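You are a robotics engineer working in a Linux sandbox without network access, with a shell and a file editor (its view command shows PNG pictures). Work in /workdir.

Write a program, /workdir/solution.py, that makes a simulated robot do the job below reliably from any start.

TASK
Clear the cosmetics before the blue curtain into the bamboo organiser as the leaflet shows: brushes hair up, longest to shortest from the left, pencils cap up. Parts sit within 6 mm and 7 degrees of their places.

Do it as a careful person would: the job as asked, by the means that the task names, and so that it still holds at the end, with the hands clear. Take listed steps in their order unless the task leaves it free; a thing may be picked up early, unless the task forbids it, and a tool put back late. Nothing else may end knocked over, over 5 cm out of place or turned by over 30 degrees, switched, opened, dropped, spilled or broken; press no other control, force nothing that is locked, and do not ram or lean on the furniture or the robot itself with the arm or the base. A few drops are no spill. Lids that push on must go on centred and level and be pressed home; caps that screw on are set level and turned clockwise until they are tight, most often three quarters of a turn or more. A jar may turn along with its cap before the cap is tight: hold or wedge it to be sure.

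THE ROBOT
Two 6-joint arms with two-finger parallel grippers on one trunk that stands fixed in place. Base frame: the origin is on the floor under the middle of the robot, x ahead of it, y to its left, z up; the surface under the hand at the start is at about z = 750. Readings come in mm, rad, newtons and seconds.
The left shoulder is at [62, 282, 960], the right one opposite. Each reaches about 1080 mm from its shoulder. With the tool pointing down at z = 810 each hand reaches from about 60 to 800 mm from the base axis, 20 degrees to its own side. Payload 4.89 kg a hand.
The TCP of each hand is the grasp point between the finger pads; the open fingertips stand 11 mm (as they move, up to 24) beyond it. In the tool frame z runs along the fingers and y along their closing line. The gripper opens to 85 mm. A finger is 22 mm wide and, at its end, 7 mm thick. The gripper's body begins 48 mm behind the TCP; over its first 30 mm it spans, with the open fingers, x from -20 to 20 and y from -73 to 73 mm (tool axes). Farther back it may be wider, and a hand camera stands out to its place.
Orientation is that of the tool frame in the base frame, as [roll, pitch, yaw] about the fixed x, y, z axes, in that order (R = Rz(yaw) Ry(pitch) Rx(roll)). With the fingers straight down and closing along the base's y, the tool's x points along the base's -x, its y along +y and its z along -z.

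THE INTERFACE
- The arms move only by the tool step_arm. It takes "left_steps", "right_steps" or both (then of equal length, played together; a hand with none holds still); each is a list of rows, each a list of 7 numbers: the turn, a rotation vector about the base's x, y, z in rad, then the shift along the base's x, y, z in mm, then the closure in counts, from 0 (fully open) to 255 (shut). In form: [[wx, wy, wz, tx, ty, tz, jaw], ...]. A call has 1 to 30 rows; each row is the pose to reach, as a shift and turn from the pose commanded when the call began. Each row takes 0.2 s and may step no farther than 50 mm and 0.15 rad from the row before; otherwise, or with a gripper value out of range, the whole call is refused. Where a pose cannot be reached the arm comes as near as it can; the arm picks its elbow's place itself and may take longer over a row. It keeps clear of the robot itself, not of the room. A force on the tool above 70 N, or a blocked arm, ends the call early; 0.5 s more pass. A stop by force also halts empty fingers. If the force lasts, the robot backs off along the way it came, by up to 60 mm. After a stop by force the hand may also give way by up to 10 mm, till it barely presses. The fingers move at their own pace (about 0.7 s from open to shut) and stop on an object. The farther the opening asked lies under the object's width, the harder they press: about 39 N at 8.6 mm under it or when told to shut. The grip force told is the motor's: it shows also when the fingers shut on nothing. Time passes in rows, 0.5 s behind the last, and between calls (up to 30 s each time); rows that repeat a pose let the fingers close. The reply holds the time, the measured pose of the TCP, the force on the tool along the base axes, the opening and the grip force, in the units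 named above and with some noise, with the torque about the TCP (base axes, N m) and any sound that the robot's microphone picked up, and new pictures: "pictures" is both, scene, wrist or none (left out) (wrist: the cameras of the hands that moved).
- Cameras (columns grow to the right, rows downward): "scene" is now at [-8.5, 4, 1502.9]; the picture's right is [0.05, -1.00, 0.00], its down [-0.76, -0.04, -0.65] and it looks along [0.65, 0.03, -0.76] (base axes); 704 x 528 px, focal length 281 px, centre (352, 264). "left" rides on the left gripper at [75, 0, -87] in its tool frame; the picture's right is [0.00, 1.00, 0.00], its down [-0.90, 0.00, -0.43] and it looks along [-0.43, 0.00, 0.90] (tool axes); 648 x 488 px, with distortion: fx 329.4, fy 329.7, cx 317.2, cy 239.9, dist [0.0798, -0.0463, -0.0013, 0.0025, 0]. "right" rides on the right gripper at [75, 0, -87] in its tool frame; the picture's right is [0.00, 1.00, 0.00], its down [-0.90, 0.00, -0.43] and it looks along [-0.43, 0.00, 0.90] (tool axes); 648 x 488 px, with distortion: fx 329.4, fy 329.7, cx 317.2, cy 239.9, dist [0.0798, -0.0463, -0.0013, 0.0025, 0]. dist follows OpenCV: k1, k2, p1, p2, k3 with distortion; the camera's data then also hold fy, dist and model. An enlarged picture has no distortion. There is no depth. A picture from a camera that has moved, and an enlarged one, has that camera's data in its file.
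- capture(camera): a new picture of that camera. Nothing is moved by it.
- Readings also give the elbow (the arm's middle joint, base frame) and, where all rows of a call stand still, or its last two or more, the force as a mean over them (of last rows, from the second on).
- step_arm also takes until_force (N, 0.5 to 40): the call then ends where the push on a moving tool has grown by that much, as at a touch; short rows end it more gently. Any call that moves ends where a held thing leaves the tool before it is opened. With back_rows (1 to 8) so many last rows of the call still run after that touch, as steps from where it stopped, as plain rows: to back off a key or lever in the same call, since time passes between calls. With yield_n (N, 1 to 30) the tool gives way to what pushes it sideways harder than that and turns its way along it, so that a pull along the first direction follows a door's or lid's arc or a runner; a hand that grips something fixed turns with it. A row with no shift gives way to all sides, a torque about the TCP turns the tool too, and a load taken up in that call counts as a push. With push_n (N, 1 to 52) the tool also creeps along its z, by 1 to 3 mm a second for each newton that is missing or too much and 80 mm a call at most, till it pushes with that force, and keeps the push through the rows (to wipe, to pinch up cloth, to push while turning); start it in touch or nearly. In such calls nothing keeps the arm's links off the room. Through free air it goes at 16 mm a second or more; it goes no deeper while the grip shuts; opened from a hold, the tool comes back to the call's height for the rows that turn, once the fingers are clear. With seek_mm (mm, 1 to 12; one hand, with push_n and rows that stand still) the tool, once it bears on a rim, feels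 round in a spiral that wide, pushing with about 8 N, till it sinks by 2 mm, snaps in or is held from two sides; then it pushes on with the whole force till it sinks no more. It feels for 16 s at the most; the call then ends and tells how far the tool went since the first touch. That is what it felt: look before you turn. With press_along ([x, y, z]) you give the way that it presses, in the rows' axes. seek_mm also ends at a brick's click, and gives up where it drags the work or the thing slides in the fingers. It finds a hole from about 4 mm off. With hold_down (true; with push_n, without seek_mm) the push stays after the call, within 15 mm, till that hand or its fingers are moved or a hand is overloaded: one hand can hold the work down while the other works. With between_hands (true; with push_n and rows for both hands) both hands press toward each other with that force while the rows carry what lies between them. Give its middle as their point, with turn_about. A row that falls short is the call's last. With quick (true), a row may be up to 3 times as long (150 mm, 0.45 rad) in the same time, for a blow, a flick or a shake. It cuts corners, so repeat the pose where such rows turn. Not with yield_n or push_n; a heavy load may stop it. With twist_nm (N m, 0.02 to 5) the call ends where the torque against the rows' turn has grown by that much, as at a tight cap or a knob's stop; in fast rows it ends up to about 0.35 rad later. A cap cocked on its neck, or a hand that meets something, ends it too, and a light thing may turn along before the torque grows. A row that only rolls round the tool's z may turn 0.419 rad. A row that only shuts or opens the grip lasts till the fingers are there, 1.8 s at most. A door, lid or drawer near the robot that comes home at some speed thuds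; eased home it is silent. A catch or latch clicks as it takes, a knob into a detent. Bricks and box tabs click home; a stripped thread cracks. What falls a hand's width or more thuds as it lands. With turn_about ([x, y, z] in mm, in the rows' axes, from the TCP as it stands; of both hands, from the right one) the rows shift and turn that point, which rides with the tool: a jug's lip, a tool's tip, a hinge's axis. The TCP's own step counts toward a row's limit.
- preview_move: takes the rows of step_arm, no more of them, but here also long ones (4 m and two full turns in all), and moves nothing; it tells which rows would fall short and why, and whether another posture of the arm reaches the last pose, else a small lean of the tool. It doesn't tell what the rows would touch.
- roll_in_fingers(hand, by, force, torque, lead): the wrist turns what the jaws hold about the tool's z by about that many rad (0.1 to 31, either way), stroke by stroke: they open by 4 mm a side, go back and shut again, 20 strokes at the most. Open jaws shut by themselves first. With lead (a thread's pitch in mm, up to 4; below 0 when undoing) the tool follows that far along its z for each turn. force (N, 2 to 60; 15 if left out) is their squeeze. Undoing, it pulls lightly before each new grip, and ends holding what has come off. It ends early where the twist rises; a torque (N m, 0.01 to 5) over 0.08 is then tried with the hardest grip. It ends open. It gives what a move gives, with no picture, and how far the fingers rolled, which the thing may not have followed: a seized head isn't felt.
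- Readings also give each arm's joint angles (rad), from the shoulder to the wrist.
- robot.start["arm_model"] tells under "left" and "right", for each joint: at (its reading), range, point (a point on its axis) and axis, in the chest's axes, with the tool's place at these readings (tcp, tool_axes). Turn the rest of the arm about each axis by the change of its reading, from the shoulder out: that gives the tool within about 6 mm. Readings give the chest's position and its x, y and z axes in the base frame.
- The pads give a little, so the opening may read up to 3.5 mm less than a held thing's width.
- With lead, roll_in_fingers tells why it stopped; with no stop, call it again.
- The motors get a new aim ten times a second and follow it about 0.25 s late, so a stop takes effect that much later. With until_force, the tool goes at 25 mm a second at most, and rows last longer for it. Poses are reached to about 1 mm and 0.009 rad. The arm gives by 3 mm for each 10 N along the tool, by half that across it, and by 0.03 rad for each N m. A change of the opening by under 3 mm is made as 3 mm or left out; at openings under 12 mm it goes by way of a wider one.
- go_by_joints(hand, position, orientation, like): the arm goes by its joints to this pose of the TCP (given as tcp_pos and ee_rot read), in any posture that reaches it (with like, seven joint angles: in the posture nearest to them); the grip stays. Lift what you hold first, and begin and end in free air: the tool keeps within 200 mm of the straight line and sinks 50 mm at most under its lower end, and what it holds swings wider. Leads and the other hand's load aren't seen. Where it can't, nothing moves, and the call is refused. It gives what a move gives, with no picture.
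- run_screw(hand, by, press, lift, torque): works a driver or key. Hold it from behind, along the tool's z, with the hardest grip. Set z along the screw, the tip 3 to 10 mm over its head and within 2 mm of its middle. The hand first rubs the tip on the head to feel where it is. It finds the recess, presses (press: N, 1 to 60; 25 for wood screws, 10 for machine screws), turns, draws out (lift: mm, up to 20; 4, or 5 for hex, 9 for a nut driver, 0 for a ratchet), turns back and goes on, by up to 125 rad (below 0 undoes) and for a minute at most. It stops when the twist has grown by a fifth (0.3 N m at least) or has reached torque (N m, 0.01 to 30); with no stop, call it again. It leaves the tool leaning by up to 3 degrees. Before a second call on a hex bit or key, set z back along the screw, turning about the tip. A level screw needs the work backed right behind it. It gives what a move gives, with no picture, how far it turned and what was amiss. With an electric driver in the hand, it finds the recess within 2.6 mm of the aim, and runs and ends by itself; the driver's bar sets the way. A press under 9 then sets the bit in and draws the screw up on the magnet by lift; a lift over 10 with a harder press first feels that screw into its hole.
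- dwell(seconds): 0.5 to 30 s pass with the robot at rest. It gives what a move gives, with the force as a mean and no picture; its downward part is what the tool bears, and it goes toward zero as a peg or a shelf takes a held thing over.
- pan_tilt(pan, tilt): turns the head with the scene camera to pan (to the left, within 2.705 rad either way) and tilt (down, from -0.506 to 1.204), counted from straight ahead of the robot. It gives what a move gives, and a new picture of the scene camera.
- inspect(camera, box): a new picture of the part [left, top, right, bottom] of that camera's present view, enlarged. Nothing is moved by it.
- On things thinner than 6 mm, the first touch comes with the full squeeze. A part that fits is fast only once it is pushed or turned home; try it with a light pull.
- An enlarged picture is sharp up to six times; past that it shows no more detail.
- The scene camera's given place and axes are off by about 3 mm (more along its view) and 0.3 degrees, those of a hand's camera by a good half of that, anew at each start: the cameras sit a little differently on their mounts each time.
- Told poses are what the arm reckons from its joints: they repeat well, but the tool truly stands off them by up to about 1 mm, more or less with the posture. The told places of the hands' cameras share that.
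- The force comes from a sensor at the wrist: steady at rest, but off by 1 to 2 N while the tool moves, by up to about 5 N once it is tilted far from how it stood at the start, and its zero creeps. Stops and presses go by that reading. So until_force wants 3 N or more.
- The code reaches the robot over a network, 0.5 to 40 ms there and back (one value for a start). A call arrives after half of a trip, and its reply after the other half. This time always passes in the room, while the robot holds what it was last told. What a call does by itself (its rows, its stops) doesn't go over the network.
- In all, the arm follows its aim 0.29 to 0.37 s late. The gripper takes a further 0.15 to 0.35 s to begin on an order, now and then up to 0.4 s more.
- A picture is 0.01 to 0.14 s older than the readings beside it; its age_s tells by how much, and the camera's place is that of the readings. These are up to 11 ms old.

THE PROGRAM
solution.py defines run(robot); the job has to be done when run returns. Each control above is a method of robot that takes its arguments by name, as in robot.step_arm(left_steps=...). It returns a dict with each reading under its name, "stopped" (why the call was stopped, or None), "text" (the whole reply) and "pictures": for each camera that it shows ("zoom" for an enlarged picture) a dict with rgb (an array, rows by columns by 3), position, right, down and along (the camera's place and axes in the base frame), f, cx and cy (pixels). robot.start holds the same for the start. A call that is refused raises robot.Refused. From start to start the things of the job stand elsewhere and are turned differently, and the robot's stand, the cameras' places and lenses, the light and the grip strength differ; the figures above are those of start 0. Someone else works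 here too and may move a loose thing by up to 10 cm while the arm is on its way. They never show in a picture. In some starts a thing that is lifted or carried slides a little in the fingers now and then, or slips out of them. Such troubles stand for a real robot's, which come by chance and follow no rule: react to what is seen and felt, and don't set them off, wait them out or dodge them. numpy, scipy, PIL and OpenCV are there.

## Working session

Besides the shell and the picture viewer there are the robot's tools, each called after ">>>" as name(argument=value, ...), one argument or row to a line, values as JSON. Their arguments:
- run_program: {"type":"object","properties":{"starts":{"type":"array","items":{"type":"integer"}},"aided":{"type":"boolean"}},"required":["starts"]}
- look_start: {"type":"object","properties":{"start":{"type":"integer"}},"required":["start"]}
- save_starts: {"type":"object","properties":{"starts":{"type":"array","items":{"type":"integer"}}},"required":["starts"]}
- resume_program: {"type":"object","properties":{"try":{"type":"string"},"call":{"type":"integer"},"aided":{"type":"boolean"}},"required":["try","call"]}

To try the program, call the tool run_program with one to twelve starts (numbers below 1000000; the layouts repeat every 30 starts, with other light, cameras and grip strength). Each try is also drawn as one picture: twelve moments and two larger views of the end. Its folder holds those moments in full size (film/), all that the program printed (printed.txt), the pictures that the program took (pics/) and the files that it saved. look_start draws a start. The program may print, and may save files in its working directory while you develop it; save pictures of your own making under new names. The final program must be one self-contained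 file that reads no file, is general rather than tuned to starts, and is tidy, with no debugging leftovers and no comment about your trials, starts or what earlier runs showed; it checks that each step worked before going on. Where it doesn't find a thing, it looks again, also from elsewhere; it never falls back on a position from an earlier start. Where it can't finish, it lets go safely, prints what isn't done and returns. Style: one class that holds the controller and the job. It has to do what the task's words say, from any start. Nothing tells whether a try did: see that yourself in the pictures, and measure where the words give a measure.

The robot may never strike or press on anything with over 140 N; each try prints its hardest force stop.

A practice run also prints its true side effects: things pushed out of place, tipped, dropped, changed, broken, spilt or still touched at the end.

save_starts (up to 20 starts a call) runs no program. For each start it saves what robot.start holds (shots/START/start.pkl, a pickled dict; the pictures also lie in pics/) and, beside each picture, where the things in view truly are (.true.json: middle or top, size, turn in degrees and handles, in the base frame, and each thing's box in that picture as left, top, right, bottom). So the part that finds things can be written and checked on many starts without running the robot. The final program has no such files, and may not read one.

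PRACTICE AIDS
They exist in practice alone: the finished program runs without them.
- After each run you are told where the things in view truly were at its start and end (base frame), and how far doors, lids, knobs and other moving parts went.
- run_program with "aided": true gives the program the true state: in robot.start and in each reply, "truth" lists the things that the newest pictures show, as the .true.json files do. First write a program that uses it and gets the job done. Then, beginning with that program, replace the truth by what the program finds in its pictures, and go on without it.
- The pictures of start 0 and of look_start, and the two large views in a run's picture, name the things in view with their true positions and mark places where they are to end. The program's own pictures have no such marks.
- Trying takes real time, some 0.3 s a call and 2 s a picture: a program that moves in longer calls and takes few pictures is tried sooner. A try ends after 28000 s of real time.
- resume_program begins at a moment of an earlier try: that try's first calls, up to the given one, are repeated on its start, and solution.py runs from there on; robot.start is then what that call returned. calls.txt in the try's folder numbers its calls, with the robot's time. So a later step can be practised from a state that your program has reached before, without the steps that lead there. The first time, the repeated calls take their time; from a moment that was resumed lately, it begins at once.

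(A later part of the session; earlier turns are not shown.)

```bash
cd /workdir; ls; ls runs | tail -15; wc -l src/*.py; cat runs/028_start193/log.txt | head -150
```

```text
__pycache__
dev
mont.py
pics
runs
shots
solution.py
src
start0
tab.py
026_start165
027_start164
027_start166
028_start192
028_start193
028_start194
028_start195
028_start196
028_start197
028_start198
028_start199
028_start200
028_start201
028_start202
028_start203
  160 src/a_tables.py
   88 src/b_geom.py
  486 src/ca_see.py
  101 src/cb_organiser.py
  239 src/d_body.py
   68 src/e_plan.py
   46 src/g_class.py
  215 src/h_planner.py
   74 src/i_move.py
  262 src/j_look.py
  247 src/k_handle.py
 1986 total
   2    6.5    not at left [ 2.2 -3.2 11.4] [ 400.  540. 1120.    0.   -0.    0.]
   4    7.6    organiser [9.3 3.4 0. ] yaw 0.1 sup 0.61 [513.8 317.2   0. ]
   5   11.3    not at left [ -2.5   3.8 -10.9] [503.8 267.2 990.   62.7  -0.    0. ]
  14   21.5    organiser [-1.4 -3.  -0.3] yaw 0.7 sup 0.67 [512.4 314.2  -0.3]
  16   25.4    organiser [0. 0. 0.] yaw 0.0 sup 0.65 [512.4 314.2  -0.3]
  22   33.2    organiser [-0.2 -0.1 -0. ] yaw 0.2 sup 0.58 [512.2 314.1  -0.3]
  22   33.2 MEASURE_ORGANISER  True w 85.2 85.2
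  28   38.4 search 1 found .. missing []
  30   50.4    fit_resting eyebrow pencil (8, True) d [-0.  -0.5  0.7] score 0.78 share 1.00 true-est [ 0.9 -0.9  0.3] tilt 90 yaw 70.0
  31   50.4    fit_resting eyebrow pencil (1.5, False) d [-0.   0.5  0.4] score 0.60 share 1.00 true-est [ 1.4 -0.6  0.3] tilt 90 yaw 70.0
  31   50.4    fit_resting eyebrow pencil (7, False) d [-0.   0.5  0.4] score 0.60 share 1.00 true-est [ 1.4 -0.6  0.3] tilt 90 yaw 70.0
  31   50.4    cap_evidence eyebrow pencil 2.558
  31   50.4    fit_resting eyeliner brush (8, True) d [0.  0.  0.2] score 0.70 share 0.99 true-est [-0.2  0.9  0.4] tilt 89 yaw -37.0
  32   50.4    fit_resting eyeliner brush (1.5, False) d [0.  0.1 0.5] score 0.68 share 1.00 true-est [0.2 0.6 0.4] tilt 89 yaw -37.0
  32   50.4    fit_resting eyeliner brush (7, False) d [0.  0.1 0.5] score 0.68 share 1.00 true-est [0.2 0.6 0.4] tilt 89 yaw -37.0
  32   50.4    ferrule_width eyeliner brush 4.4
  32   50.4    fit_resting eyeshadow brush (8, True) d [-0.   0.  -1.3] score 0.72 share 1.00 
  33   50.4    fit_resting eyeshadow brush (1.5, False) d [-0.  -0.   0.2] score 0.73 share 1.00 
  33   50.4    fit_resting eyeshadow brush (7, False) d [-0.  -0.   0.2] score 0.73 share 1.00 
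  33   50.4    ferrule_width eyeshadow brush 9.8
  35   53.2    fit_resting lip balm (8, True) d [-0.  -0.7  0.7] score 0.87 share 1.00 true-est [-2.4  1.   0. ] tilt 90 yaw 174.0
  36   53.2    fit_resting lip balm (1.5, False) d [-0.   0.2  0.3] score 0.83 share 1.00 true-est [-2.1  1.1  0. ] tilt 90 yaw 174.0
  36   53.2    fit_resting lip balm (7, False) d [-0.   0.2  0.3] score 0.83 share 1.00 true-est [-2.1  1.1  0. ] tilt 90 yaw 174.0
  36   53.2    cap_evidence lip balm -3.131
  36   53.2    fit_resting lip liner (8, True) d [0.  0.7 0. ] score 0.82 share 1.00 true-est [-2.6  0.8 -0.2] tilt 90 yaw -180.0
  37   53.2    fit_resting lip liner (1.5, False) d [-0.  -0.1 -0.5] score 0.57 share 1.00 true-est [-2.1  0.9 -0.2] tilt 90 yaw -180.0
  37   53.2    fit_resting lip liner (7, False) d [-0.  -0.1 -0.5] score 0.57 share 1.00 true-est [-2.1  0.9 -0.2] tilt 90 yaw -180.0
  37   53.2    cap_evidence lip liner 2.122
  39   55.5    fit_resting eyebrow brush (8, True) d [-0.   0.7 -0.7] score 0.85 share 0.98 true-est [-0.6  1.2  0.4] tilt 90 yaw -85.0
  40   55.5    fit_resting eyebrow brush (1.5, False) d [-0.  -0.1 -0.4] score 0.84 share 0.99 true-est [-0.2  1.3  0.4] tilt 90 yaw -85.0
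  40   55.5    fit_resting eyebrow brush (7, False) d [-0.  -0.1 -0.4] score 0.84 share 0.99 true-est [-0.2  1.3  0.4] tilt 90 yaw -85.0
  40   55.5    fit_resting face cream jar (8, True) d [-2.1  0.5  0. ] score 0.81 share 0.75 true-est [-1.7  1.7 -4.5] tilt 0 yaw -70.0
  41   55.5    fit_resting face cream jar (1.5, False) d [0.  0.1 0. ] score 0.68 share 0.80 true-est [-1.7  1.7 -4.5] tilt 0 yaw -70.0
  41   55.5    fit_resting face cream jar (7, False) d [0.  0.1 0. ] score 0.68 share 0.80 true-est [-1.7  1.7 -4.5] tilt 0 yaw -70.0
  41   55.5    fit_resting foundation bottle (8, True) d [-1.1  1.1  0. ] score 0.72 share 0.74 true-est [ 0.4 -0.1 -5. ] tilt 0 yaw -84.0
  42   55.5    fit_resting foundation bottle (1.5, False) d [ 0.5 -0.6  0. ] score 0.73 share 0.76 true-est [-0.2  0.4 -5. ] tilt 0 yaw -84.0
  42   55.5    fit_resting foundation bottle (7, False) d [ 0.5 -0.6  0. ] score 0.73 share 0.76 true-est [-0.2  0.4 -5. ] tilt 0 yaw -84.0
  44   58.4    fit_resting eyeliner pen (8, True) d [-0.   0.2  0.2] score 0.61 share 1.00 true-est [ 0.9 -0.2 -0.2] tilt 90 yaw -73.0
  45   58.4    fit_resting eyeliner pen (1.5, False) d [-0.  -0.5  1.8] score 0.71 share 1.00 true-est [ 1.1 -2.1 -0.2] tilt 90 yaw -73.0
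  45   58.4    fit_resting eyeliner pen (7, False) d [-0.  -0.5  1.8] score 0.71 share 1.00 true-est [ 1.1 -2.1 -0.2] tilt 90 yaw -73.0
  45   58.4    cap_evidence eyeliner pen 2.501
  45   58.4    fit_resting powder brush (8, True) d [-0.1  0.3 -1.7] score 0.81 share 1.00 true-est [-0.3  0.3 -0.1] tilt 87 yaw 120.0
  46   58.4    fit_resting powder brush (1.5, False) d [0.  0.  0.3] score 0.78 share 1.00 true-est [-0.5  0.5 -0.1] tilt 87 yaw 120.0
  46   58.4    fit_resting powder brush (7, False) d [0.  0.  0.3] score 0.78 share 1.00 true-est [-0.5  0.5 -0.1] tilt 87 yaw 120.0
  48   60.7    fit_resting cleansing balm jar (8, True) d [-1.5  2.2  0. ] score 0.88 share 0.88 true-est [ 0.3  0.3 -9.5] tilt 0 yaw -90.0
  49   60.7    fit_resting cleansing balm jar (1.5, False) d [-0.3  0.2  0. ] score 0.78 share 0.94 true-est [ 0.7  0.3 -9.5] tilt 0 yaw -90.0
  49   60.7    fit_resting cleansing balm jar (7, False) d [-0.3  0.2  0. ] score 0.78 share 0.94 true-est [ 0.7  0.3 -9.5] tilt 0 yaw -90.0
  49   60.7    fit_resting face powder jar (8, True) d [-2.3  3.3  0. ] score 0.77 share 0.83 true-est [-0.2  0.1 -4.2] tilt 0 yaw -100.0
  50   60.7    fit_resting face powder jar (1.5, False) d [-0.3 -0.6  0. ] score 0.62 share 0.93 true-est [ 0.1  0.6 -4.2] tilt 0 yaw -100.0
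  50   60.7    fit_resting face powder jar (7, False) d [-0.3 -0.6  0. ] score 0.62 share 0.93 true-est [ 0.1  0.7 -4.2] tilt 0 yaw -100.0
  52   63.0    fit_resting blush brush (8, True) d [-0.   1.9 -3.4] score 0.81 share 1.00 true-est [-0.5  0.1  0. ] tilt 89 yaw 160.0
  53   63.0    fit_resting blush brush (1.5, False) d [ 0.  -0.   0.5] score 0.76 share 1.00 true-est [-1.   0.3  0. ] tilt 89 yaw 160.0
  53   63.0    fit_resting blush brush (7, False) d [ 0.  -0.   0.5] score 0.76 share 1.00 true-est [-1.   0.3  0. ] tilt 89 yaw 160.0
  53   63.0    fit_resting toner bottle (8, True) d [-1.4  2.1  0. ] score 0.81 share 0.36 true-est [-0.7  1.1 -8.5] tilt 0 yaw 177.0
  54   63.0    fit_resting toner bottle (1.5, False) d [ 0.3 -0.1  0. ] score 0.79 share 0.37 true-est [-1.   1.2 -8.5] tilt 0 yaw 177.0
  54   63.0    fit_resting toner bottle (7, False) d [ 1.  -1.2  0. ] score 0.81 share 0.36 true-est [-1.7  2.3 -8.5] tilt 0 yaw 177.0
  56   65.4    fit_resting lip brush (8, True) d [-0.  -3.2 -0. ] score 0.62 share 1.00 true-est [-0.8  5.9 -0.4] tilt 89 yaw 158.0
  57   65.4    fit_resting lip brush (1.5, False) d [ 0.  -0.4  0. ] score 0.49 share 1.00 true-est [-0.6  6.2 -0.4] tilt 89 yaw 158.0
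  57   65.4    fit_resting lip brush (7, False) d [-0.   4.7 -1.8] score 0.69 share 1.00 true-est [-1.   0.8 -0.4] tilt 89 yaw 158.0
  57   65.4    ferrule_width lip brush 6.8
  57   65.4    fit_resting lotion pump bottle (8, True) d [-0.8  2.3  0. ] score 0.62 share 0.88 true-est [ -1.1   1.3 -10.5] tilt 0 yaw 59.0
  58   65.4    fit_resting lotion pump bottle (1.5, False) d [-0.3  0.6  0. ] score 0.58 share 0.89 true-est [ -0.9   0.7 -10.5] tilt 0 yaw 59.0
  58   65.4    fit_resting lotion pump bottle (7, False) d [-0.3  0.6  0. ] score 0.58 share 0.89 true-est [ -0.9   0.7 -10.5] tilt 0 yaw 59.0
  58   65.4    nozzle_turn lotion pump bottle 2.62
  58   65.4 SURVEY  None w 85.2 85.2
  58   65.4 PLAN powder brush -> ('powder brush', 'left', 'room 2.7 gap 23', array([ 571.3, -156.4,  777.2,  -59.6,  -20.5,    0. ]), None) 0.1s
  60   69.2    fit_resting powder brush (8, False) d [ 0.  -0.5  0.3] score 0.81 share 1.00 true-est [-0.1  1.  -0.1] tilt 87 yaw 120.0
  61   69.2    fit_resting powder brush (1.5, False) d [ 0.  -0.   0.3] score 0.81 share 1.00 true-est [-0.3  1.3 -0.1] tilt 87 yaw 120.0
  61   69.2    fit_resting powder brush (7, False) d [ 0.  -0.   0.3] score 0.81 share 1.00 true-est [-0.3  1.3 -0.1] tilt 87 yaw 120.0
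  64   75.4    feel (4.5, 4.0) False left to go [ 0.  -0.2  0.6] F [-1.   1.1 -0.8]
  65   77.7    stop stopped in row 9 (left hand): the force on the tool changed by as much [] [ 571.  -157.4  776.3] [-0.8  1.1 -0.1] 23.2
  65   77.7    feel (0.8,) True left to go [-0.1 -0.3  3.1] F [-0.8  1.1 -0.1]
  67   79.8 GRASP powder brush True w 12.0 85.2
  70   87.9    organiser [0. 0. 0.] yaw 0.1 sup 0.24 [512.2 314.1  -0.3]
  72   93.0    stop stopped in row 15 (left hand): the force on the tool changed by as muc [] [573.8 320.1 911.7] [ 0.7 -4.3  4.6] 12.0
  72   93.0    feel (1.2, 4.0) True left to go [-0.   0.1  3.1] F [ 0.7 -4.3  4.6]
  75   98.6    stop stopped in row 16 (left hand): the force on the tool changed by as muc [] [574.5 320.3 912. ] [ 0.3 -3.9  4. ] 12.0
  75   98.6    feel (1.2, 4.0) True left to go [-1.3  0.3  3.4] F [ 0.3 -3.9  4. ]
  78  104.2    stop stopped in row 16 (left hand): the force on the tool changed by as muc [] [571.7 320.6 912.2] [ 0.9 -3.1  4.5] 12.0
  78  104.2    feel (1.2, 4.0) True left to go [-0.1  0.6  3.6] F [ 0.9 -3.1  4.5]
  81  110.0    stop stopped in row 15 (left hand): the force on the tool changed by as muc [] [574.1 321.9 911.6] [ 0.6 -4.3  4. ] 12.0
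  81  110.0    feel (1.2, 4.0) True left to go [ 0.3 -0.1  3. ] F [ 0.6 -4.3  4. ]
  84  115.7    stop stopped in row 16 (left hand): the force on the tool changed by as muc [] [573.9 318.1 911.4] [ 0.9 -3.5  4.8] 12.0
  84  115.7    feel (1.2, 4.0) True left to go [0.1 0.1 2.8] F [ 0.9 -3.5  4.8]
  85  116.7 INSERT powder brush False w 12.0 85.2
  88  127.4    feel (2.5, 4.0) False left to go [-0.3 -0.6 -0.4] F [-0.5  1.4 -0.3]
  89  129.5    stop stopped in row 8 (left hand): the force on the tool changed by as much [] [ 522.8 -185.7  777.6] [-0.3  0.8  0.6] 12.0
  89  129.5    feel (0.8,) True left to go [-0.1  0.2  5.4] F [-0.3  0.8  0.6]
  92  132.6 LAY_DOWN powder brush None w 22.8 85.2
  92  132.6 PUT_ASIDE powder brush None w 22.8 85.2
  96  139.8    organiser [2.3 0.2 0. ] yaw 50.4 sup 0.06 [465.2 304.7   0. ]
 108  154.4    organiser [ 2.  -1.5  0.1] yaw 10.0 sup 0.06 [467.2 303.2   0.1]
 111  159.4    organiser [8.1 3.1 0. ] yaw 18.7 sup 0.08 [477.4 310.6   0. ]
 123  174.1    organiser [-3.2  0.  -0.2] yaw 24.4 sup 0.04 [474.2 310.6  -0.2]
 126  179.2    organiser [3.5 1.5 0. ] yaw 23.8 sup 0.06 [466.3 305.8   0. ]
 138  193.8    organiser [-1.9 -0.4  0.3] yaw 16.5 sup 0.06 [464.3 305.4   0.3]
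 138  193.8 MEASURE_ORGANISER  False w 22.8 85.2
 141  198.8    organiser [6.2 2.6 0. ] yaw 12.4 sup 0.10 [479.7 286.7   0. ]
 153  212.7    organiser [1.2 0.1 0. ] yaw -8.6 sup 0.05 [480.9 286.8   0. ]
 156  217.8    organiser [7.9 5.7 0. ] yaw 25.2 sup 0.07 [477.2 312.1   0. ]
 168  232.4    organiser [-3.   2.2 -0. ] yaw 14.5 sup 0.05 [474.2 314.3  -0. ]
 171  237.4    organiser [6.5 2.9 0. ] yaw 11.3 sup 0.10 [480.  286.9   0. ]
 183  251.4    organiser [ 0.5 -0.  -0.1] yaw -5.9 sup 0.05 [480.4 286.9  -0.1]
 183  251.4 MEASURE_ORGANISER  False w 22.8 85.2
 186  256.4    organiser [5.3 4.7 0. ] yaw 1.9 sup 0.09 [479.9 286.7   0. ]
 198  270.4    organiser [ 1.3 -0.4 -0.1] yaw -6.1 sup 0.05 [481.2 286.2  -0.1]
 201  275.5    organiser [9.9 3.6 0. ] yaw 11.6 sup 0.77 [512.3 314.2   0. ]
 213  289.4    organiser [ 0.2  0.  -0.1] yaw -0.4 sup 0.78 [512.6 314.2  -0.1]
 215  293.5    organiser [0. 0. 0.] yaw 0.0 sup 0.75 [512.6 314.2  -0.1]
 221  301.1    organiser [-0.2 -0.1 -0. ] yaw -0.1 sup 0.72 [512.4 314.1  -0.1]
 221  301.1 MEASURE_ORGANISER  True w 22.8 85.2
 227  306.3 search 1 found [] missing []
 227  306.3 SURVEY  None w 22.8 85.2
 227  306.3 PLAN eyebrow brush -> ('eyebrow brush', 'left', 'room 6.0 gap 21', array([ 583.4,  -33.8,  774.9, -173.8,   -0. ,    0. ]), array([502.6, -30.8, 755.6])) 0.3s
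 230  315.3    fit_resting eyebrow brush (8, False) d [0.  1.1 0.2] score 0.75 share 0.98 true-est [-0.3  0.2  0.4] tilt 90 yaw -85.0
 231  315.3    fit_resting eyebrow brush (1.5, False) d [ 0.   0.  -0.4] score 0.74 share 0.98 true-est [0.  0.2 0.4] tilt 90 yaw -85.0
 231  315.3    fit_resting eyebrow brush (7, False) d [ 0.   0.  -0.4] score 0.74 share 0.98 true-est [0.  0.2 0.4] tilt 90 yaw -85.0
 234  321.5    feel (4.5, 4.0) False left to go [-0.4 -0.  -0.8] F [-0.2 -0.5 -0.3]
 235  323.7    stop stopped in row 8 (left hand): the force on the tool changed by as much [] [583.4 -32.9 774.2] [-0.2 -0.2 -0.1] 21.6
 235  323.7    feel (0.8,) True left to go [ 0.2 -0.2  3.3] F [-0.2 -0.2 -0.1]
 237  325.8 GRASP eyebrow brush True w 11.2 85.2
 240  335.8    feel (2.5, 4.0) False left to go [ 0.   0.  -0.2] F [-0.4 -0.4  0.1]
 241  338.3    stop stopped in row 10 (left hand): the force on the tool changed by as muc [] [518.4 -30.8 775. ] [-0.1  0.3  0.6] 11.2
 241  338.3    feel (0.8,) True left to go [ 0.2 -0.3  5.1] F [-0.1  0.3  0.6]
 244  341.4 LAY_DOWN eyebrow brush None w 20.8 85.2
 244  341.4 PLAN eyebrow brush -> ('eyebrow brush', 'left', 'room 4.9 gap 21', array([493.2, -30.8, 777.2, 179.1, -28.5,   0. ]), None) 0.2s
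 247  350.3    fit_resting eyebrow brush (8, False) d [-0.  -0.3 -0.4] score 0.81 share 1.00 true-est [ 0.  -0.4  0.4] tilt 90 yaw -180.0
 248  350.3    fit_resting eyebrow brush (1.5, False) d [ 0.   0.1 -0. ] score 0.80 share 1.00 true-est [ 0.  -0.3  0.4] tilt 90 yaw -180.0
 248  350.3    fit_resting eyebrow brush (7, False) d [ 0.   0.1 -0. ] score 0.80 share 1.00 true-est [ 0.  -0.3  0.4] tilt 90 yaw -180.0
 251  356.5    feel (4.5, 4.0) False left to go [-0.3  0.5  0.1] F [ 0.1 -2.1  1.6]
 252  358.4    stop stopped in row 7 (left hand): the force on the tool changed by as much [] [493.8 -31.3 776.3] [ 0.5 -2.5  1.9] 21.2
 252  358.4    feel (0.8,) True left to go [ 0.2 -0.6  3.1] F [ 0.5 -2.5  1.9]
 254  360.5 GRASP eyebrow brush True w 11.2 85.2
 257  370.2    organiser [-0.3 -0.3  0. ] yaw 0.1 sup 0.73 [512.1 313.8  -0.1]
 259  375.0    feel (1.2, 4.0) False left to go [ 0.2 -0.1  0.2] F [ 1.1 -3.9  2.7]
 260  378.1    feel (4.0, 7.0) False left to go [ 0.6  0.6 -0.1] F [ 1.  -3.9  2.5]
 261  381.0    stop stopped in row 12 (left hand): the force on the tool changed by as muc [] [567.9 256.5 849.3] [ 0.8 -4.2  3.5] 11.2
 261  381.0    feel (0.8, 3.0) True left to go [0.1 0.4 7.6] F [ 0.8 -4.2  3.5]
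 262  382.3    RELEASE eyebrow brush foot [ 0.1  0.1 -0.4] lean [0.  0.2]
 262  382.3 INSERT eyebrow brush True w 18.0 85.2
 264  383.7    fit_leaning eyebrow brush  d [-0.  -0.2 -0. ] score 0.72 share 1.00 true-est [0.5 0.8 0.6] tilt 0 yaw 180.0
 264  383.7 WITHDRAW eyebrow brush None w 18.0 85.2
 264  383.7 PLAN blush brush -> ('blush brush', 'right', 'room 8.0 gap 25', array([ 654.9, -337.5,  774.9,  -19.5,   -0. ,    0. ]), array([502.6, -30.8, 757. ])) 0.2s
 267  392.7    fit_resting blush brush (8, False) d [ 0.  -1.   0.1] score 0.81 share 0.97 true-est [-0.8  1.2  0. ] tilt 89 yaw 160.0
 268  392.7    fit_resting blush brush (1.5, False) d [0.  0.  0.2] score 0.78 share 0.97 true-est [-1.   1.3  0. ] tilt 89 yaw 160.0
 268  392.7    fit_resting blush brush (7, False) d [0.  0.  0.2] score 0.78 share 0.97 true-est [-1.   1.3  0. ] tilt 89 yaw 160.0
 271  399.2    feel (4.5, 4.0) False left to go [-0.   0.6  0.1] F [-0.2  0.5  0.2]
 272  401.4    stop stopped in row 8 (right hand): the force on the tool changed by as muc [] [ 654.9 -338.9  773.4] [0.7 0.6 0.2] 24.8
 272  401.4    feel (0.8,) True left to go [-0.  -0.5  2.5] F [0.7 0.6 0.2]
 274  403.6 GRASP blush brush True w 18.0 14.8
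```

```bash
cd /workdir; cat src/k_handle.py
```

```text
    # ------------------------------------------------------------ handling

    def holds(self, side, thing):
        """Whether the fingers are shut on the part of the thing that they are meant to hold."""
        return max(0.85 * girth(thing) - 5, 1) < self.width(side) < girth(thing) + 3

    def is_empty(self, side):
        """Whether the fingers shut on nothing."""
        self.set_gap(side, 0)
        return self.width(side) < 1

    def has_swung(self, side, thing):
        """Whether a tall bottle has moved in the fingers. If so, notes how and lifts it clear."""
        if not thing.tall:
            return False
        tool = self.tool(side)
        at, score, _ = fit_held(self.view(side), thing, tool)
        if score < PRESENT + 0.08 or near(at, tool @ thing.held, 14, 0.15):
            return False
        thing.held = np.linalg.inv(tool) @ at
        self.rise(side, 25)
        return True

    def height_over(self, side, tool):
        return self.tool(side)[2, 3] - tool[2, 3]

    def rise(self, side, height):
        return self.glide(side, shifted(self.tool(side), height * UP), step=25)

    def aim(self, thing, grip):
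        """Takes a last look from above the grip. Returns the tool pose to grip at, or None."""
        side, planned = grip.side, thing.pose
        above = shifted(grip.tool, look_height(thing) * UP)
        wide = 85 if clearance(side, above, 85, self.obstacles())[0] > 3 else grip.gap
        if not self.travel(side, above, gap=wide):
            return None
        if abs(self.width(side) - wide) > 4:
            self.set_gap(side, wide)
        view = self.view(side)
        if thing.tall and thing.measured:  # a look from the side can only confirm the place
            at, score, _ = fit_resting(self.masked(view, thing), thing, thing.pose, 8, False)
            thing.measured = score > PRESENT and near(at, thing.pose, 5, 0.1)
        else:
            thing.measured = self.measure(side, view, thing)
        if not thing.measured:
            return None
        self.drop_absent(view, [other for other in self.loose() if other is not thing
                                and np.linalg.norm(middle(other) - grip.tool[:3, 3]) < 170])
        tool = grip_options(thing, thing.pose, grip.to_stand)[0][grip.index]
        room = clearance(side, tool, grip.gap, self.obstacles(thing)[1:], lifts=(0, 25, 60))[0]
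        as_planned = near(tool, grip.tool, 10, 0.17) and near(thing.pose, planned, 30, 0.17)
        return tool if as_planned and room > -0.5 and not self.doubtful else None

    def grasp(self, thing, grip):
        """Takes a thing into the hand. Returns whether it is held."""
        side, tool = grip.side, self.aim(thing, grip)
        if tool is None:
            return False
        height = self.height_over(side, tool)
        self.glide(side, shifted(tool, height * UP), gap=grip.gap)
        self.set_gap(side, grip.gap)
        free = not self.feel_down(side, shifted(tool, 3 * thing.lies * UP), 4.5, 4.0)
        if free and thing.lies:  # the fingertips find the table and stay just off it
            self.feel_down(side, shifted(tool, -4 * UP), 0.8)
            free = self.height_over(side, tool) < 1.5
            self.rise(side, 0.8)
        if free:
            self.set_gap(side, 0)
            if self.holds(side, thing):
                thing.held, thing.pose, thing.stowed = np.linalg.inv(tool) @ thing.pose, None, False
                return True
            self.set_gap(side, grip.gap)
        self.rise(side, height)
        thing.measured, self.doubtful = False, True
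        return False

    def let_go(self, side, thing, gap):
        """Opens the fingers on a thing that rests, and notes where it was left."""
        thing.pose, thing.held = self.tool(side) @ thing.held, None
        self.set_gap(side, gap)

    def lay_down(self, thing, grip, spot):
        """Sets the held thing down at a free spot."""
        side, held, there = grip.side, thing.held, False
        for _ in range(4):
            if not self.holds(side, thing):
                if self.is_empty(side):
                    return self.lose(thing)
                if thing.held is held:  # it has slid down and hangs by a thinner part
                    sag = thing.length - thing.grip[0] + 20
                    thing.held, there = held @ pose((0, 0, -sag)), False
                    self.rise(side, sag)
            above = shifted(spot @ np.linalg.inv(thing.held), 20 * UP)
            there = there or self.travel(side, above, thing)
        if thing.held is held and self.has_swung(side, thing):
            return self.put_aside(thing, grip, spot)
        tool = spot @ np.linalg.inv(held)
        foot = shifted(self.tool(side), -self.height_over(side, tool) * UP)
        if not self.feel_down(side, shifted(foot, 5 * UP), 2.5, 4.0):
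            self.feel_down(side, shifted(foot, -5 * UP), 0.8)
        self.rise(side, 0.6)
        thing.measured = abs(self.height_over(side, tool)) < 3 and not thing.tall
        self.let_go(side, thing, grip.gap)
        self.rise(side, 60)
        thing.pose = spot
        if not there:
            self.lose(thing)

    def put_aside(self, thing, grip, last_resort):
        """Sets the held thing down where there is room to take it up afresh."""
        solids = self.obstacles(thing)
        spots = np.array(self.free_spots(thing, last_resort, solids) + [last_resort])
        index = next(self.open_spots(grip, spots @ np.linalg.inv(thing.held), solids), -1)
        self.lay_down(thing, grip, spots[index])

    def look_at_hole(self, thing):
        """Checks from above a hole that the organiser has not moved, or follows it if by little."""
        view = self.view('left')
        hide_thing(view, thing, self.tool('left') @ thing.held)
        site, _, support = fit_organiser([self.masked(view, organiser=False)], self.site,
                                         (1, 1, 0, 0.004), 0, (3, 2, 1.5))
        if support > 0.4 and not near(site, self.site, 2, 0.015):
            self.move_site(site)
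        self.site_known = support > 0.2
        return self.site_known

    def insert(self, thing):
        """Lowers the held thing into its hole and lets go. Returns whether it got there."""
        (tool, room), rim = self.seating(thing, thing.held, self.obstacles(thing)), thing.depth
        grip = np.linalg.inv(self.site) @ tool
        above = shifted(tool, (rim + 18) * UP)
        if (room < -3 or not self.travel('left', above, thing) or self.has_swung('left', thing)
                or not self.look_at_hole(thing)):
            return False
        # Height, step and force for passing the rim, going down the hole, and finding its bottom.
        stages = (rim - 6, 1.2, 4.0), (min(rim - 7, 7), 4.0, 7.0), (-8, 0.8, 3.0)
        for nudge in NUDGES:
            tool = shifted(self.site @ grip, nudge)
            above = shifted(tool, (rim + 12) * UP)
            if not (self.holds('left', thing) and self.glide('left', above, step=6)):
                return False
            for height, step, force in stages:
                if self.feel_down('left', shifted(tool, height * UP), step, force):
                    break
            if self.height_over('left', tool) < 0.55 * rim and self.holds('left', thing):
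                self.let_go('left', thing, opening(thing, True))
                return True
            self.glide('left', above, step=10)
        self.site_known = False
        return False

    def withdraw(self, thing):
        """Draws the open hand back from a thing in its hole, and checks how it stands there."""
        self.glide('left', drawn_back(thing, self.tool('left')), step=12)
        thing.stowed, front, foot = True, self.view('left'), self.seat(thing)[:3, 3]
        place, yaw, tilt = LEAN_STAND
        if not self.stands_in_hole(thing, front):
            self.check_holes([thing])
        elif thing.lean and self.travel('left', tool_pose(foot + place, yaw, tilt)):
            aside = self.zoom('left', self.view('left'), surroundings(thing, thing.pose))
            aside = self.masked(aside, thing)
            at, score, _ = fit_leaning(aside, thing, thing.pose, foot - front.eye)
            thing.pose = at if score > PRESENT else thing.pose
        if thing.stowed and thing.nozzle:
            thing.measured = False
            self.examine(thing)
            if thing.stowed and thing.pose[:3, 0] @ self.seat(thing)[:3, 0] < np.cos(0.07):
                thing.stowed = False

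    def lift_out(self, thing, held):
        """Takes a brush out of its hole by the grip that set it there. Returns whether it did."""
        tool, gap, height = thing.pose @ np.linalg.inv(held), opening(thing, True), thing.depth + 18
        room = clearance('left', tool, gap, self.obstacles(thing), lifts=(0, height / 2, height))[0]
        if room < -1.5 or not self.travel('left', drawn_back(thing, tool), gap=gap):
            return False
        if self.feel_down('left', tool, 4.0, 4.0):
            self.glide('left', drawn_back(thing, tool), step=12)
            return False
        self.set_gap('left', 0)
        thing.held, thing.pose, thing.stowed = held, None, False
        self.glide('left', shifted(tool, height * UP), step=8)
        return True

    def set_in(self, thing, grip):
        """Sets the held thing into its hole, and a brush anew while it comes to lean too far."""
        held = thing.held
        for leniency in 1.0, 1.1, 1.15, 1.2, 1.3, np.inf:
            if not self.insert(thing):
                return self.put_aside(thing, grip, grip.tool @ held)
            self.withdraw(thing)
            leans = thing.stowed and thing.lean and tilt_of(thing.pose) > leniency * thing.lean
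            if not (leans and self.lift_out(thing, held)):
                return

    def stow(self, thing):
        """Gets one thing into its hole, clearing the way to it if need be."""
        self.failed, self.leeway, thing.decoys = {'left': [], 'right': []}, 0, []
        for _ in range(12):
            if thing.stowed or not (self.site_known or self.measure_organiser()):
                return
            if not self.locate(thing):
                return
            move = self.next_move(thing)
            if not move:
                self.leeway = 25
                move = self.next_move(thing)
            if not move:
                return
            load, grip, spot = move[:3]
            if not self.grasp(load, grip):
                self.failed[grip.side].append(grip.tool)
            elif spot is None:
                self.set_in(load, grip)
            else:
                self.lay_down(load, grip, spot)

    def let_down(self):
        """Lowers whatever a hand still holds until it rests, and lets go of it."""
        for side in SIDES:
            if self.gap[side] == 0 and not self.is_empty(side):
                tool = self.tool(side)
                self.feel_down(side, shifted(tool, (TABLE - tool[2, 3]) * UP), 2.0)
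                self.set_gap(side, min(self.width(side) + 14, 85))
                self.rise(side, 60)

    def work(self):
        """Does the job, going over it once more if the last look finds something amiss."""
        try:
            for _ in range(2):
                for _, tier in itertools.groupby(self.things, lambda thing: thing.depth):
                    for thing in list(tier) * 2:
                        self.stow(thing)
                if self.site_known:
                    self.check_holes([thing for thing in self.things if thing.stowed])
                if all(thing.stowed for thing in self.things):
                    break
        except self.robot.Refused as refusal:
            print('The robot refused a move:', refusal)
            self.let_down()
        self.park('right', 'left')
        left = [thing.name for thing in self.things if not thing.stowed]
        print('Not done: ' + ', '.join(left) if left else 'All is in the organiser.')


def run(robot):
    Tidier(robot).work()
```

```bash
cd /workdir; cat src/h_planner.py; cat src/i_move.py; cat src/e_plan.py
```

```text
    # ------------------------------------------------------------ planning

    def obstacles(self, *but):
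        if self.home is None:
            return []
        solids = room_solids(self.home, self.leeway) + organiser_solids(self.site)
        for thing in self.things:
            if thing.pose is not None and thing not in but:
                solids += thing_solids(thing, thing.pose, 2.0 if thing.stowed else 1.0)
        return solids

    def seat(self, thing):
        """The thing's pose in its hole."""
        return self.site @ pose((*thing.hole[:2], FLOOR)) @ pose(*thing.slant)

    def grips(self, side, thing, at, to_stand, solids):
        """The grips that this hand can reach freely, best first."""
        tools, costs = grip_options(thing, at, to_stand)
        failures = sum(near(tools, tool, 30, 0.35) for tool in self.failed[side])
        costs += np.where(failures < 2, 2.0 * failures, np.inf)
        own = [] if thing.lies else thing_solids(thing, at, -1.0)
        found = []
        for tight in (False, True):
            gap = opening(thing, tight)
            room = clearance(side, tools, gap, solids[1:],
                             lifts=(0, 9, 25, 50, look_height(thing)), enough=8.0)
            below = clearance(side, tools, gap, solids[:1] + own, lifts=(1, 25, 50, 75), enough=1.0)
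            room[below < 0] = -99
            found += [SimpleNamespace(side=side, to_stand=to_stand, index=k, tool=tools[k], gap=gap,
                                      room=room[k], merit=min(room[k], 6) - costs[k] - 2.5 * tight)
                      for k in np.flatnonzero((room >= 0) & np.isfinite(costs))]
            if found and max(grip.room for grip in found) > 3:
                break
        return sorted(found, key=lambda grip: -grip.merit)

    def seating(self, thing, held, solids):
        """The best tool pose that has the held thing in its hole, and the slack there."""
        count = thing.turns or 36
        tools = np.array([self.seat(thing) @ spin(2 * np.pi * k / count) @ np.linalg.inv(held)
                          for k in range(count)])
        room = clearance('left', tools, opening(thing, True), solids,
                         lifts=(0, thing.depth / 2, thing.depth + 12), enough=8.0)
        room[~arm_balls('left', drawn_back(thing, tools))[1]] = -99
        yaws = np.arctan2(-tools[:, 0, 1], tools[:, 1, 1])
        best = np.argmax(np.minimum(room, 6) - 1.5 * np.abs(yaws) - 50 * (room < 0))
        return tools[best], room[best]

    def plan_stow(self, thing, at, solids):
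        """The left hand's best move that takes a thing resting at a pose straight to its hole."""
        best = None
        for grip in self.grips('left', thing, at, True, solids):
            if best and grip.merit <= best.merit:
                break
            room = self.seating(thing, np.linalg.inv(grip.tool) @ at, solids)[1]
            merit = grip.merit + 0.7 * (min(room, 5) - 5) - 6 * (min(grip.room, room) < SNUG)
            if room >= 0 and (not best or merit > best.merit):
                best = Move(thing, grip, None, min(grip.room, room), merit)
        return best

    def free_spots(self, thing, at, solids):
        """Poses on the clear front of the table for a thing taken up at a pose, best first."""
        yaws = np.arange(0, 2 * np.pi, np.pi / 6)
        grid = np.array(list(itertools.product(range(-90, 91, 20), range(-620, -219, 25), yaws)))
        places = carry(self.home, grid * (1, 1, 0))
        turned = {yaw: resting_pose(thing, 0, 0, yaw) for yaw in yaws}
        spots = np.array([shifted(turned[yaw], place) for place, yaw in zip(places, grid[:, 2])])
        balls = placed_balls(spots, thing_balls(thing)[::1 if thing.lies else 3])
        edge = (balls[..., 0] - balls[..., 3]).min(1) - self.home[0, 3] - EDGE
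        room = np.minimum(slack(balls, solids[1:], 35.0), edge - 8)
        costs = np.hypot(grid[:, 0] + 20, grid[:, 1] + 330) / 8 - room
        costs += 3 * np.abs(wrap(grid[:, 2] - heading(thing, at)))
        return [spots[k] for k in np.argsort(costs, kind='stable') if room[k] > 8]

    def obstacles_then(self, thing):
        """The obstacles as they will be when it is this thing's turn."""
        earlier = [other for other in self.things[:self.things.index(thing)] if not other.stowed]
        return self.obstacles(thing, *earlier) + [
            part for other in earlier for part in thing_solids(other, self.seat(other), 2.0)]

    def ferry_grips(self, thing, solids):
        """The grips of both hands for carrying a thing as it rests, best first."""
        grips = [grip for side in SIDES
                 for grip in self.grips(side, thing, thing.pose, False, solids)]
        grips.sort(key=lambda grip: (grip.room < SNUG, -grip.merit - 2 * (grip.side == 'left')))
        return grips

    def plan_ferry(self, thing, spared=()):
        """A move to a spot, off the spared room, from where the left hand can stow the thing."""
        solids, later, onward, best = self.obstacles(thing), self.obstacles_then(thing), {}, None
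        grips = self.ferry_grips(thing, solids)
        spots = self.free_spots(thing, thing.pose, solids + list(spared)) if grips else []
        for grip in grips[:40] if spots else []:
            puts = np.array(spots) @ np.linalg.inv(thing.pose) @ grip.tool
            for k in self.open_spots(grip, puts, solids):
                telling = spots[k] if thing.lies or thing.turns else spots[k][:, 3]
                key = np.round(telling, 2).tobytes()
                if key not in onward and len(onward) < 150:
                    onward[key] = self.plan_stow(thing, spots[k], later)
                then = onward.get(key)
                if then and (not best or then.merit + grip.merit > best.merit):
                    best = Move(thing, grip, spots[k], min(grip.room, then.room),
                                then.merit + grip.merit)
                if then and then.merit > GOOD_GRIP:
                    return best
        return best

    @staticmethod
    def open_spots(grip, puts, solids):
        """Yields the indices of the tool poses at which this grip can let go."""
        for first in range(0, len(puts), 100):
            room = clearance(grip.side, puts[first:first + 100], grip.gap, solids[1:],
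                             lifts=(0, 25, 60), enough=8.0)
            yield from first + np.flatnonzero(room > 5)

    def easy_grip(self, thing, solids):
        return next((grip for grip in self.ferry_grips(thing, solids) if grip.room >= SNUG), None)

    def blockers(self, thing):
        """Yields the least groups of neighbours that keep the hand off a thing, with grips."""
        shape = placed_balls(thing.pose[None], thing_balls(thing))
        others = sorted((other for other in self.loose() if other is not thing),
                        key=lambda other: slack(shape, thing_solids(other, other.pose), 150.0)[0])
        enough = []
        for count in range(1, 5):
            for group in itertools.combinations(others[:5], count):
                if not any(smaller <= set(group) for smaller in enough):
                    grip = self.easy_grip(thing, self.obstacles(thing, *group))
                    if grip:
                        enough.append(set(group))
                        yield group, grip

    def plan_clearing(self, thing, spared=(), depth=2):
        """The next move that gets a thing to a free spot: it, or first what is in its way."""
        if depth and not self.easy_grip(thing, self.obstacles(thing)):
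            for group, grip in self.blockers(thing):
                room = [*spared, *hand_solids(grip.tool, grip.gap)]
                for deeper, other in itertools.product(range(depth), group):
                    aside = self.plan_clearing(other, room, deeper)
                    if aside and aside.grip.room >= SNUG:
                        return aside
        return self.plan_ferry(thing, spared)

    def next_move(self, thing):
        """What to lift next so that this thing gets stowed, or None."""
        direct = self.plan_stow(thing, thing.pose, self.obstacles(thing))
        if not direct or direct.room < SNUG:
            move = self.plan_clearing(thing)
            if not direct or move and (move.thing is not thing or move.room > direct.room + 1):
                return move
        fixed = self.obstacles(*self.loose())
        filled = fixed + thing_solids(thing, self.seat(thing), 2.0)
        for other in self.loose():  # none may be shut in once this thing stands in its hole
            if (other is not thing and np.linalg.norm(middle(other) - self.seat(thing)[:3, 3]) < 250
                    and not self.easy_grip(other, filled) and self.ferry_grips(other, fixed)):
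                return self.plan_clearing(other) or direct
        return direct

    def low_route(self, side, ends, gap, load):
        """A clear chain of states on which a load keeps low and above the bare table, or None."""
        solids, balls = self.obstacles(load), placed_balls(load.held[None], thing_balls(load))[0]

        def risk(tools):
            shadow = placed_balls(tools, balls[::3])
            risks = 1 + 10 * ((self.home[0, 3] + EDGE + 60 - shadow[..., 0].mean(1)) / 60).clip(0)
            for height in 12, 48:  # of what it would fall on
                shadow[..., 2] = TABLE + height
                risks += 3 * (1 - slack(shadow, solids[1:], 15.0).clip(0) / 15)
            return risks + 50 * np.exp(-clearance(side, tools, gap, solids, balls).clip(-20) / 4)

        lowest = ends + np.outer((carry_height(load), 15), np.eye(6)[2])
        lifts = np.arange(0, 150, 10)
        rooms = [clearance(side, [shifted(tool, lift * UP) for lift in lifts], gap, solids, balls)
                 for tool in to_tools(lowest)]
        for power in 2, 1.4, 1, 3:
            way = safest_way(lowest, lifts[np.argmax(np.array(rooms) > 5, 1)], power, risk)
            if clearance(side, trace(way, 10, 0.05), gap, solids, balls).min() > 3:
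                return [ends[0], *way, ends[1]]
        return None

    def high_route(self, side, ends, gaps, load):
        """A clear chain of states that leads back if need be, up, across and down, or None."""
        level, spare = (ends[0][2] + carry_height(load), 15) if load else (CRUISE, 0)
        solids = self.obstacles(load)
        balls = load and placed_balls(load.held[None], thing_balls(load))[0]
        best = 0.0, None

        def room(states, gap, step=15):
            return clearance(side, trace(states, step, 0.07), gap, solids, balls, enough=12.0).min()

        for back in (0,) if load else (0, 30, 60):
            start = ends[0] - back * np.r_[to_tools(ends)[0, :3, 2], 0, 0, 0]
            for rise in (0, 25, 55, 90, 140, 200) + (-40, -80) * (load is None):
                overs = [overhead(side, end, max(end[2] + spare, level + rise))
                         for end in (start, ends[1])]
                legs = [ends[0], start, overs[0]], [ends[1], overs[1]]
                if all(room(leg, gap, 10) >= min(room(leg[:1], gap), 2) - 3
                       for leg, gap in zip(legs, gaps)):
                    for across in crossings(side, overs, (0.85, 0.4) if load is None else (0.85,)):
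                        least = room(across, gaps[1])
                        if least > best[0]:
                            best = least, [ends[0], start, *across, ends[1]]
                        if least >= 10:
                            return best[1]
            if best[1]:
                break
        return best[1]

    def route(self, side, start, goal, gaps, load=None):
        """A clear chain of states between two poses; gaps holds the fingers' opening at both."""
        ends = np.array([to_state(start), to_state(goal)])
        outward = np.arctan2(*(ends[:, :2] - shoulder(side)[:2]).T[::-1])
        ends[:, 3] = outward + wrap(ends[:, 3] - outward)
        low = load and self.low_route(side, ends, gaps[0], load)
        return low or self.high_route(side, ends, gaps, load)

    # ------------------------------------------------------------ moving

    def tool(self, side):
        """The measured pose of a hand."""
        matrix = pose(self.readings[side + '_tcp_pos'])
        matrix[:3, :3] = Rotation.from_euler('xyz', self.readings[side + '_ee_rot']).as_matrix()
        return matrix

    def width(self, side):
        """The measured opening of a hand."""
        return self.readings[side + '_grip_width']

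    def play(self, side, tools, gaps=None, **options):
        """Sends the hand through these poses. Returns whether nothing stopped it."""
        gaps = np.broadcast_to(self.gap[side] if gaps is None else gaps, len(tools))
        counts = np.interp(gaps, (0, 5.5, 12, 18.8, 34.8, 52, 68.8, 85),
                           (255, 238, 220, 199, 150, 100, 50, 0))
        for first in range(0, len(tools), 23):  # so few rows turn by less than half a turn
            now, part = self.tool(side), slice(first, first + 23)
            if not near(now, tools[first], 49, 0.148):
                return False
            turns = Rotation.from_matrix(tools[part, :3, :3] @ now[:3, :3].T).as_rotvec()
            rows = np.column_stack([turns, tools[part, :3, 3] - now[:3, 3], counts[part]])
            self.readings.update(self.robot.step_arm(**{side + '_steps': rows.tolist()}, **options))
            self.gap[side] = float(gaps[part][-1])
            if self.readings['stopped']:
                self.doubtful |= 'until_force' not in options
                if 'blocked' in self.readings['stopped']:  # this counts as two failed grips
                    self.failed[side] += [tools[-1]] * 2
                return False
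        return True

    def glide(self, side, *goals, step=40.0, gap=None, **options):
        """Moves straight through nearby poses. Returns whether the last one was reached."""
        states = [to_state(self.tool(side))]
        for goal in goals:
            states.append(to_state(goal))
            states[-1][3] = states[-2][3] + wrap(states[-1][3] - states[-2][3])
        tools = trace(states, step, 0.12)
        return self.play(side, tools, gap, **options) and self.is_at(side, goals[-1])

    def is_at(self, side, goal):
        return near(self.tool(side), goal, 5, 0.05)

    def set_gap(self, side, gap):
        self.play(side, self.tool(side)[None], gap)

    def feel_down(self, side, goal, step, force=3.0):
        """Creeps toward a pose. Returns whether something was touched on the way."""
        return not self.glide(side, goal, step=step, until_force=force)

    def fly(self, side, goal, load=None, gap=None):
        """Goes to a pose by a clear route, with a thing in the hand or without."""
        gaps = self.width(side), gap or self.width(side)
        chain = self.route(side, self.tool(side), goal, gaps, load)
        if chain is None:
            return False
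        pace = (42, 0.125) if load is None else (30, 0.11) if load.lies else (15, 0.08)
        up = trace(chain[:3], *pace)
        narrowing = up[-1:] if gaps[1] < gaps[0] - 4 else up[:0]
        down = trace(chain[-2:], min(pace[0], 30), 0.11)
        on = np.concatenate([narrowing, trace(chain[2:-1], *pace), down, [goal]])
        gaps = [self.gap[side]] * len(up) + [gap or self.gap[side]] * len(on)
        return self.play(side, np.concatenate([up, on]), gaps) and self.is_at(side, goal)

    def park(self, *sides):
        """Takes hands out of the head camera's view and the other arm's way."""
        goals = {side: tool_pose(PARKED[side], 0) for side in sides}
        return all([self.is_at(side, goal) or self.fly(side, goal) for side, goal in goals.items()])

    def travel(self, side, goal, load=None, gap=None):
        """Goes to a pose once the other hand is out of the way."""
        return self.park(OTHER[side]) and self.fly(side, goal, load, gap)


# ---------------------------------------------------------------- grips

Move = namedtuple('Move', 'thing grip spot room merit')  # without a spot, it goes to the hole


def girth(thing):
    """The width between the pads where the thing is held."""
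    return 2 * max(max(part[1:3]) for part in thing.parts[:-1 if 'brush' in thing.name else None])


def opening(thing, tight=False):
    spare = (6.5 if tight else 10.0) if girth(thing) < 20 else (9.0 if tight else 14.0)
    return float(np.clip(girth(thing) + spare, 13.0, 85.0))


def look_height(thing):
    """How far above its grip the hand stands for the last look at a thing."""
    return 100 if thing.tall else 70


def carry_height(thing):
    """How high a thing is carried: low, but a jar so that it would fall clear of the fingers."""
    return 20 if thing.lies or thing.length > 100 else 36


def drawn_back(thing, tools):
    """The tool poses at which the fingers are clear of a thing that they have let go of."""
    return tools @ pose((0, 0, -35 - (girth(thing) / 2 if thing.length > 70 else 15)))


def grip_options(thing, at, to_stand):
    """Tool poses that hold a resting thing, and a cost for each.

    A lying thing that is to be stood up is taken with the fingers slanting toward its foot, so
    that they still slant downward once it is upright.
    """
    tools, costs = [], []
    low, high = thing.grip
    if thing.lies:
        way = heading(thing, at)
        if to_stand:
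            best = low + 4
            choices = itertools.product(np.arange(low, high + 1, 4), [way],
                                        [(tilt, 0) for tilt in (-0.5, -0.36, -0.66, -0.83, -1.0)])
        else:
            best = 0.54 * thing.length
            span = (6, thing.length - 6) if thing.seam else (0.26 * thing.length, high + 6)
            leans = [(tilt, 0) for tilt in (0, -0.15, 0.15, -0.3, 0.3)]
            if thing.rest[0] > 4:
                leans += itertools.product((0, -0.15, 0.15), (-0.12, 0.12))
            choices = itertools.product(np.linspace(*span, 13), (way, way + np.pi), leans)
        for s, yaw, (tilt, roll) in choices:
            point = carry(at, (0, 0, s))
            corner = 11 * abs(np.sin(tilt)) + 15 * abs(roll)  # the fingertips' lowest point
            depth = min(16, (point[2] - TABLE - 0.7 - corner) / np.cos(tilt))
            tools.append(tool_pose(point, yaw, tilt) @ pose(turn=(roll, 0, 0))
                         @ pose((0, 0, depth - fingertip(girth(thing)))))
            costs.append(0.06 * abs(s - best) + 5 * abs(tilt + 0.5 * to_stand) + 20 * abs(roll))
    else:
        way = heading(thing, at) if thing.square else 0.0
        yaws = way + np.arange(0, 2 * np.pi, np.pi / (2 if thing.square else 18))
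        tilts = (1.05, 1.25) if thing.tall else (0, 0.25, 0.5, 0.75, -0.25, 0.95, -0.5)
        for s, yaw, tilt in itertools.product((low, high), yaws, tilts):
            tools.append(tool_pose(carry(at, (0, 0, s)), yaw, tilt) @ pose((0, 0, -6 * thing.tall)))
            costs.append(0.05 * (s - low) + 3 * abs(tilt - tilts[0]) + 0.6 * abs(wrap(yaw)))
    return np.array(tools), np.array(costs)
```

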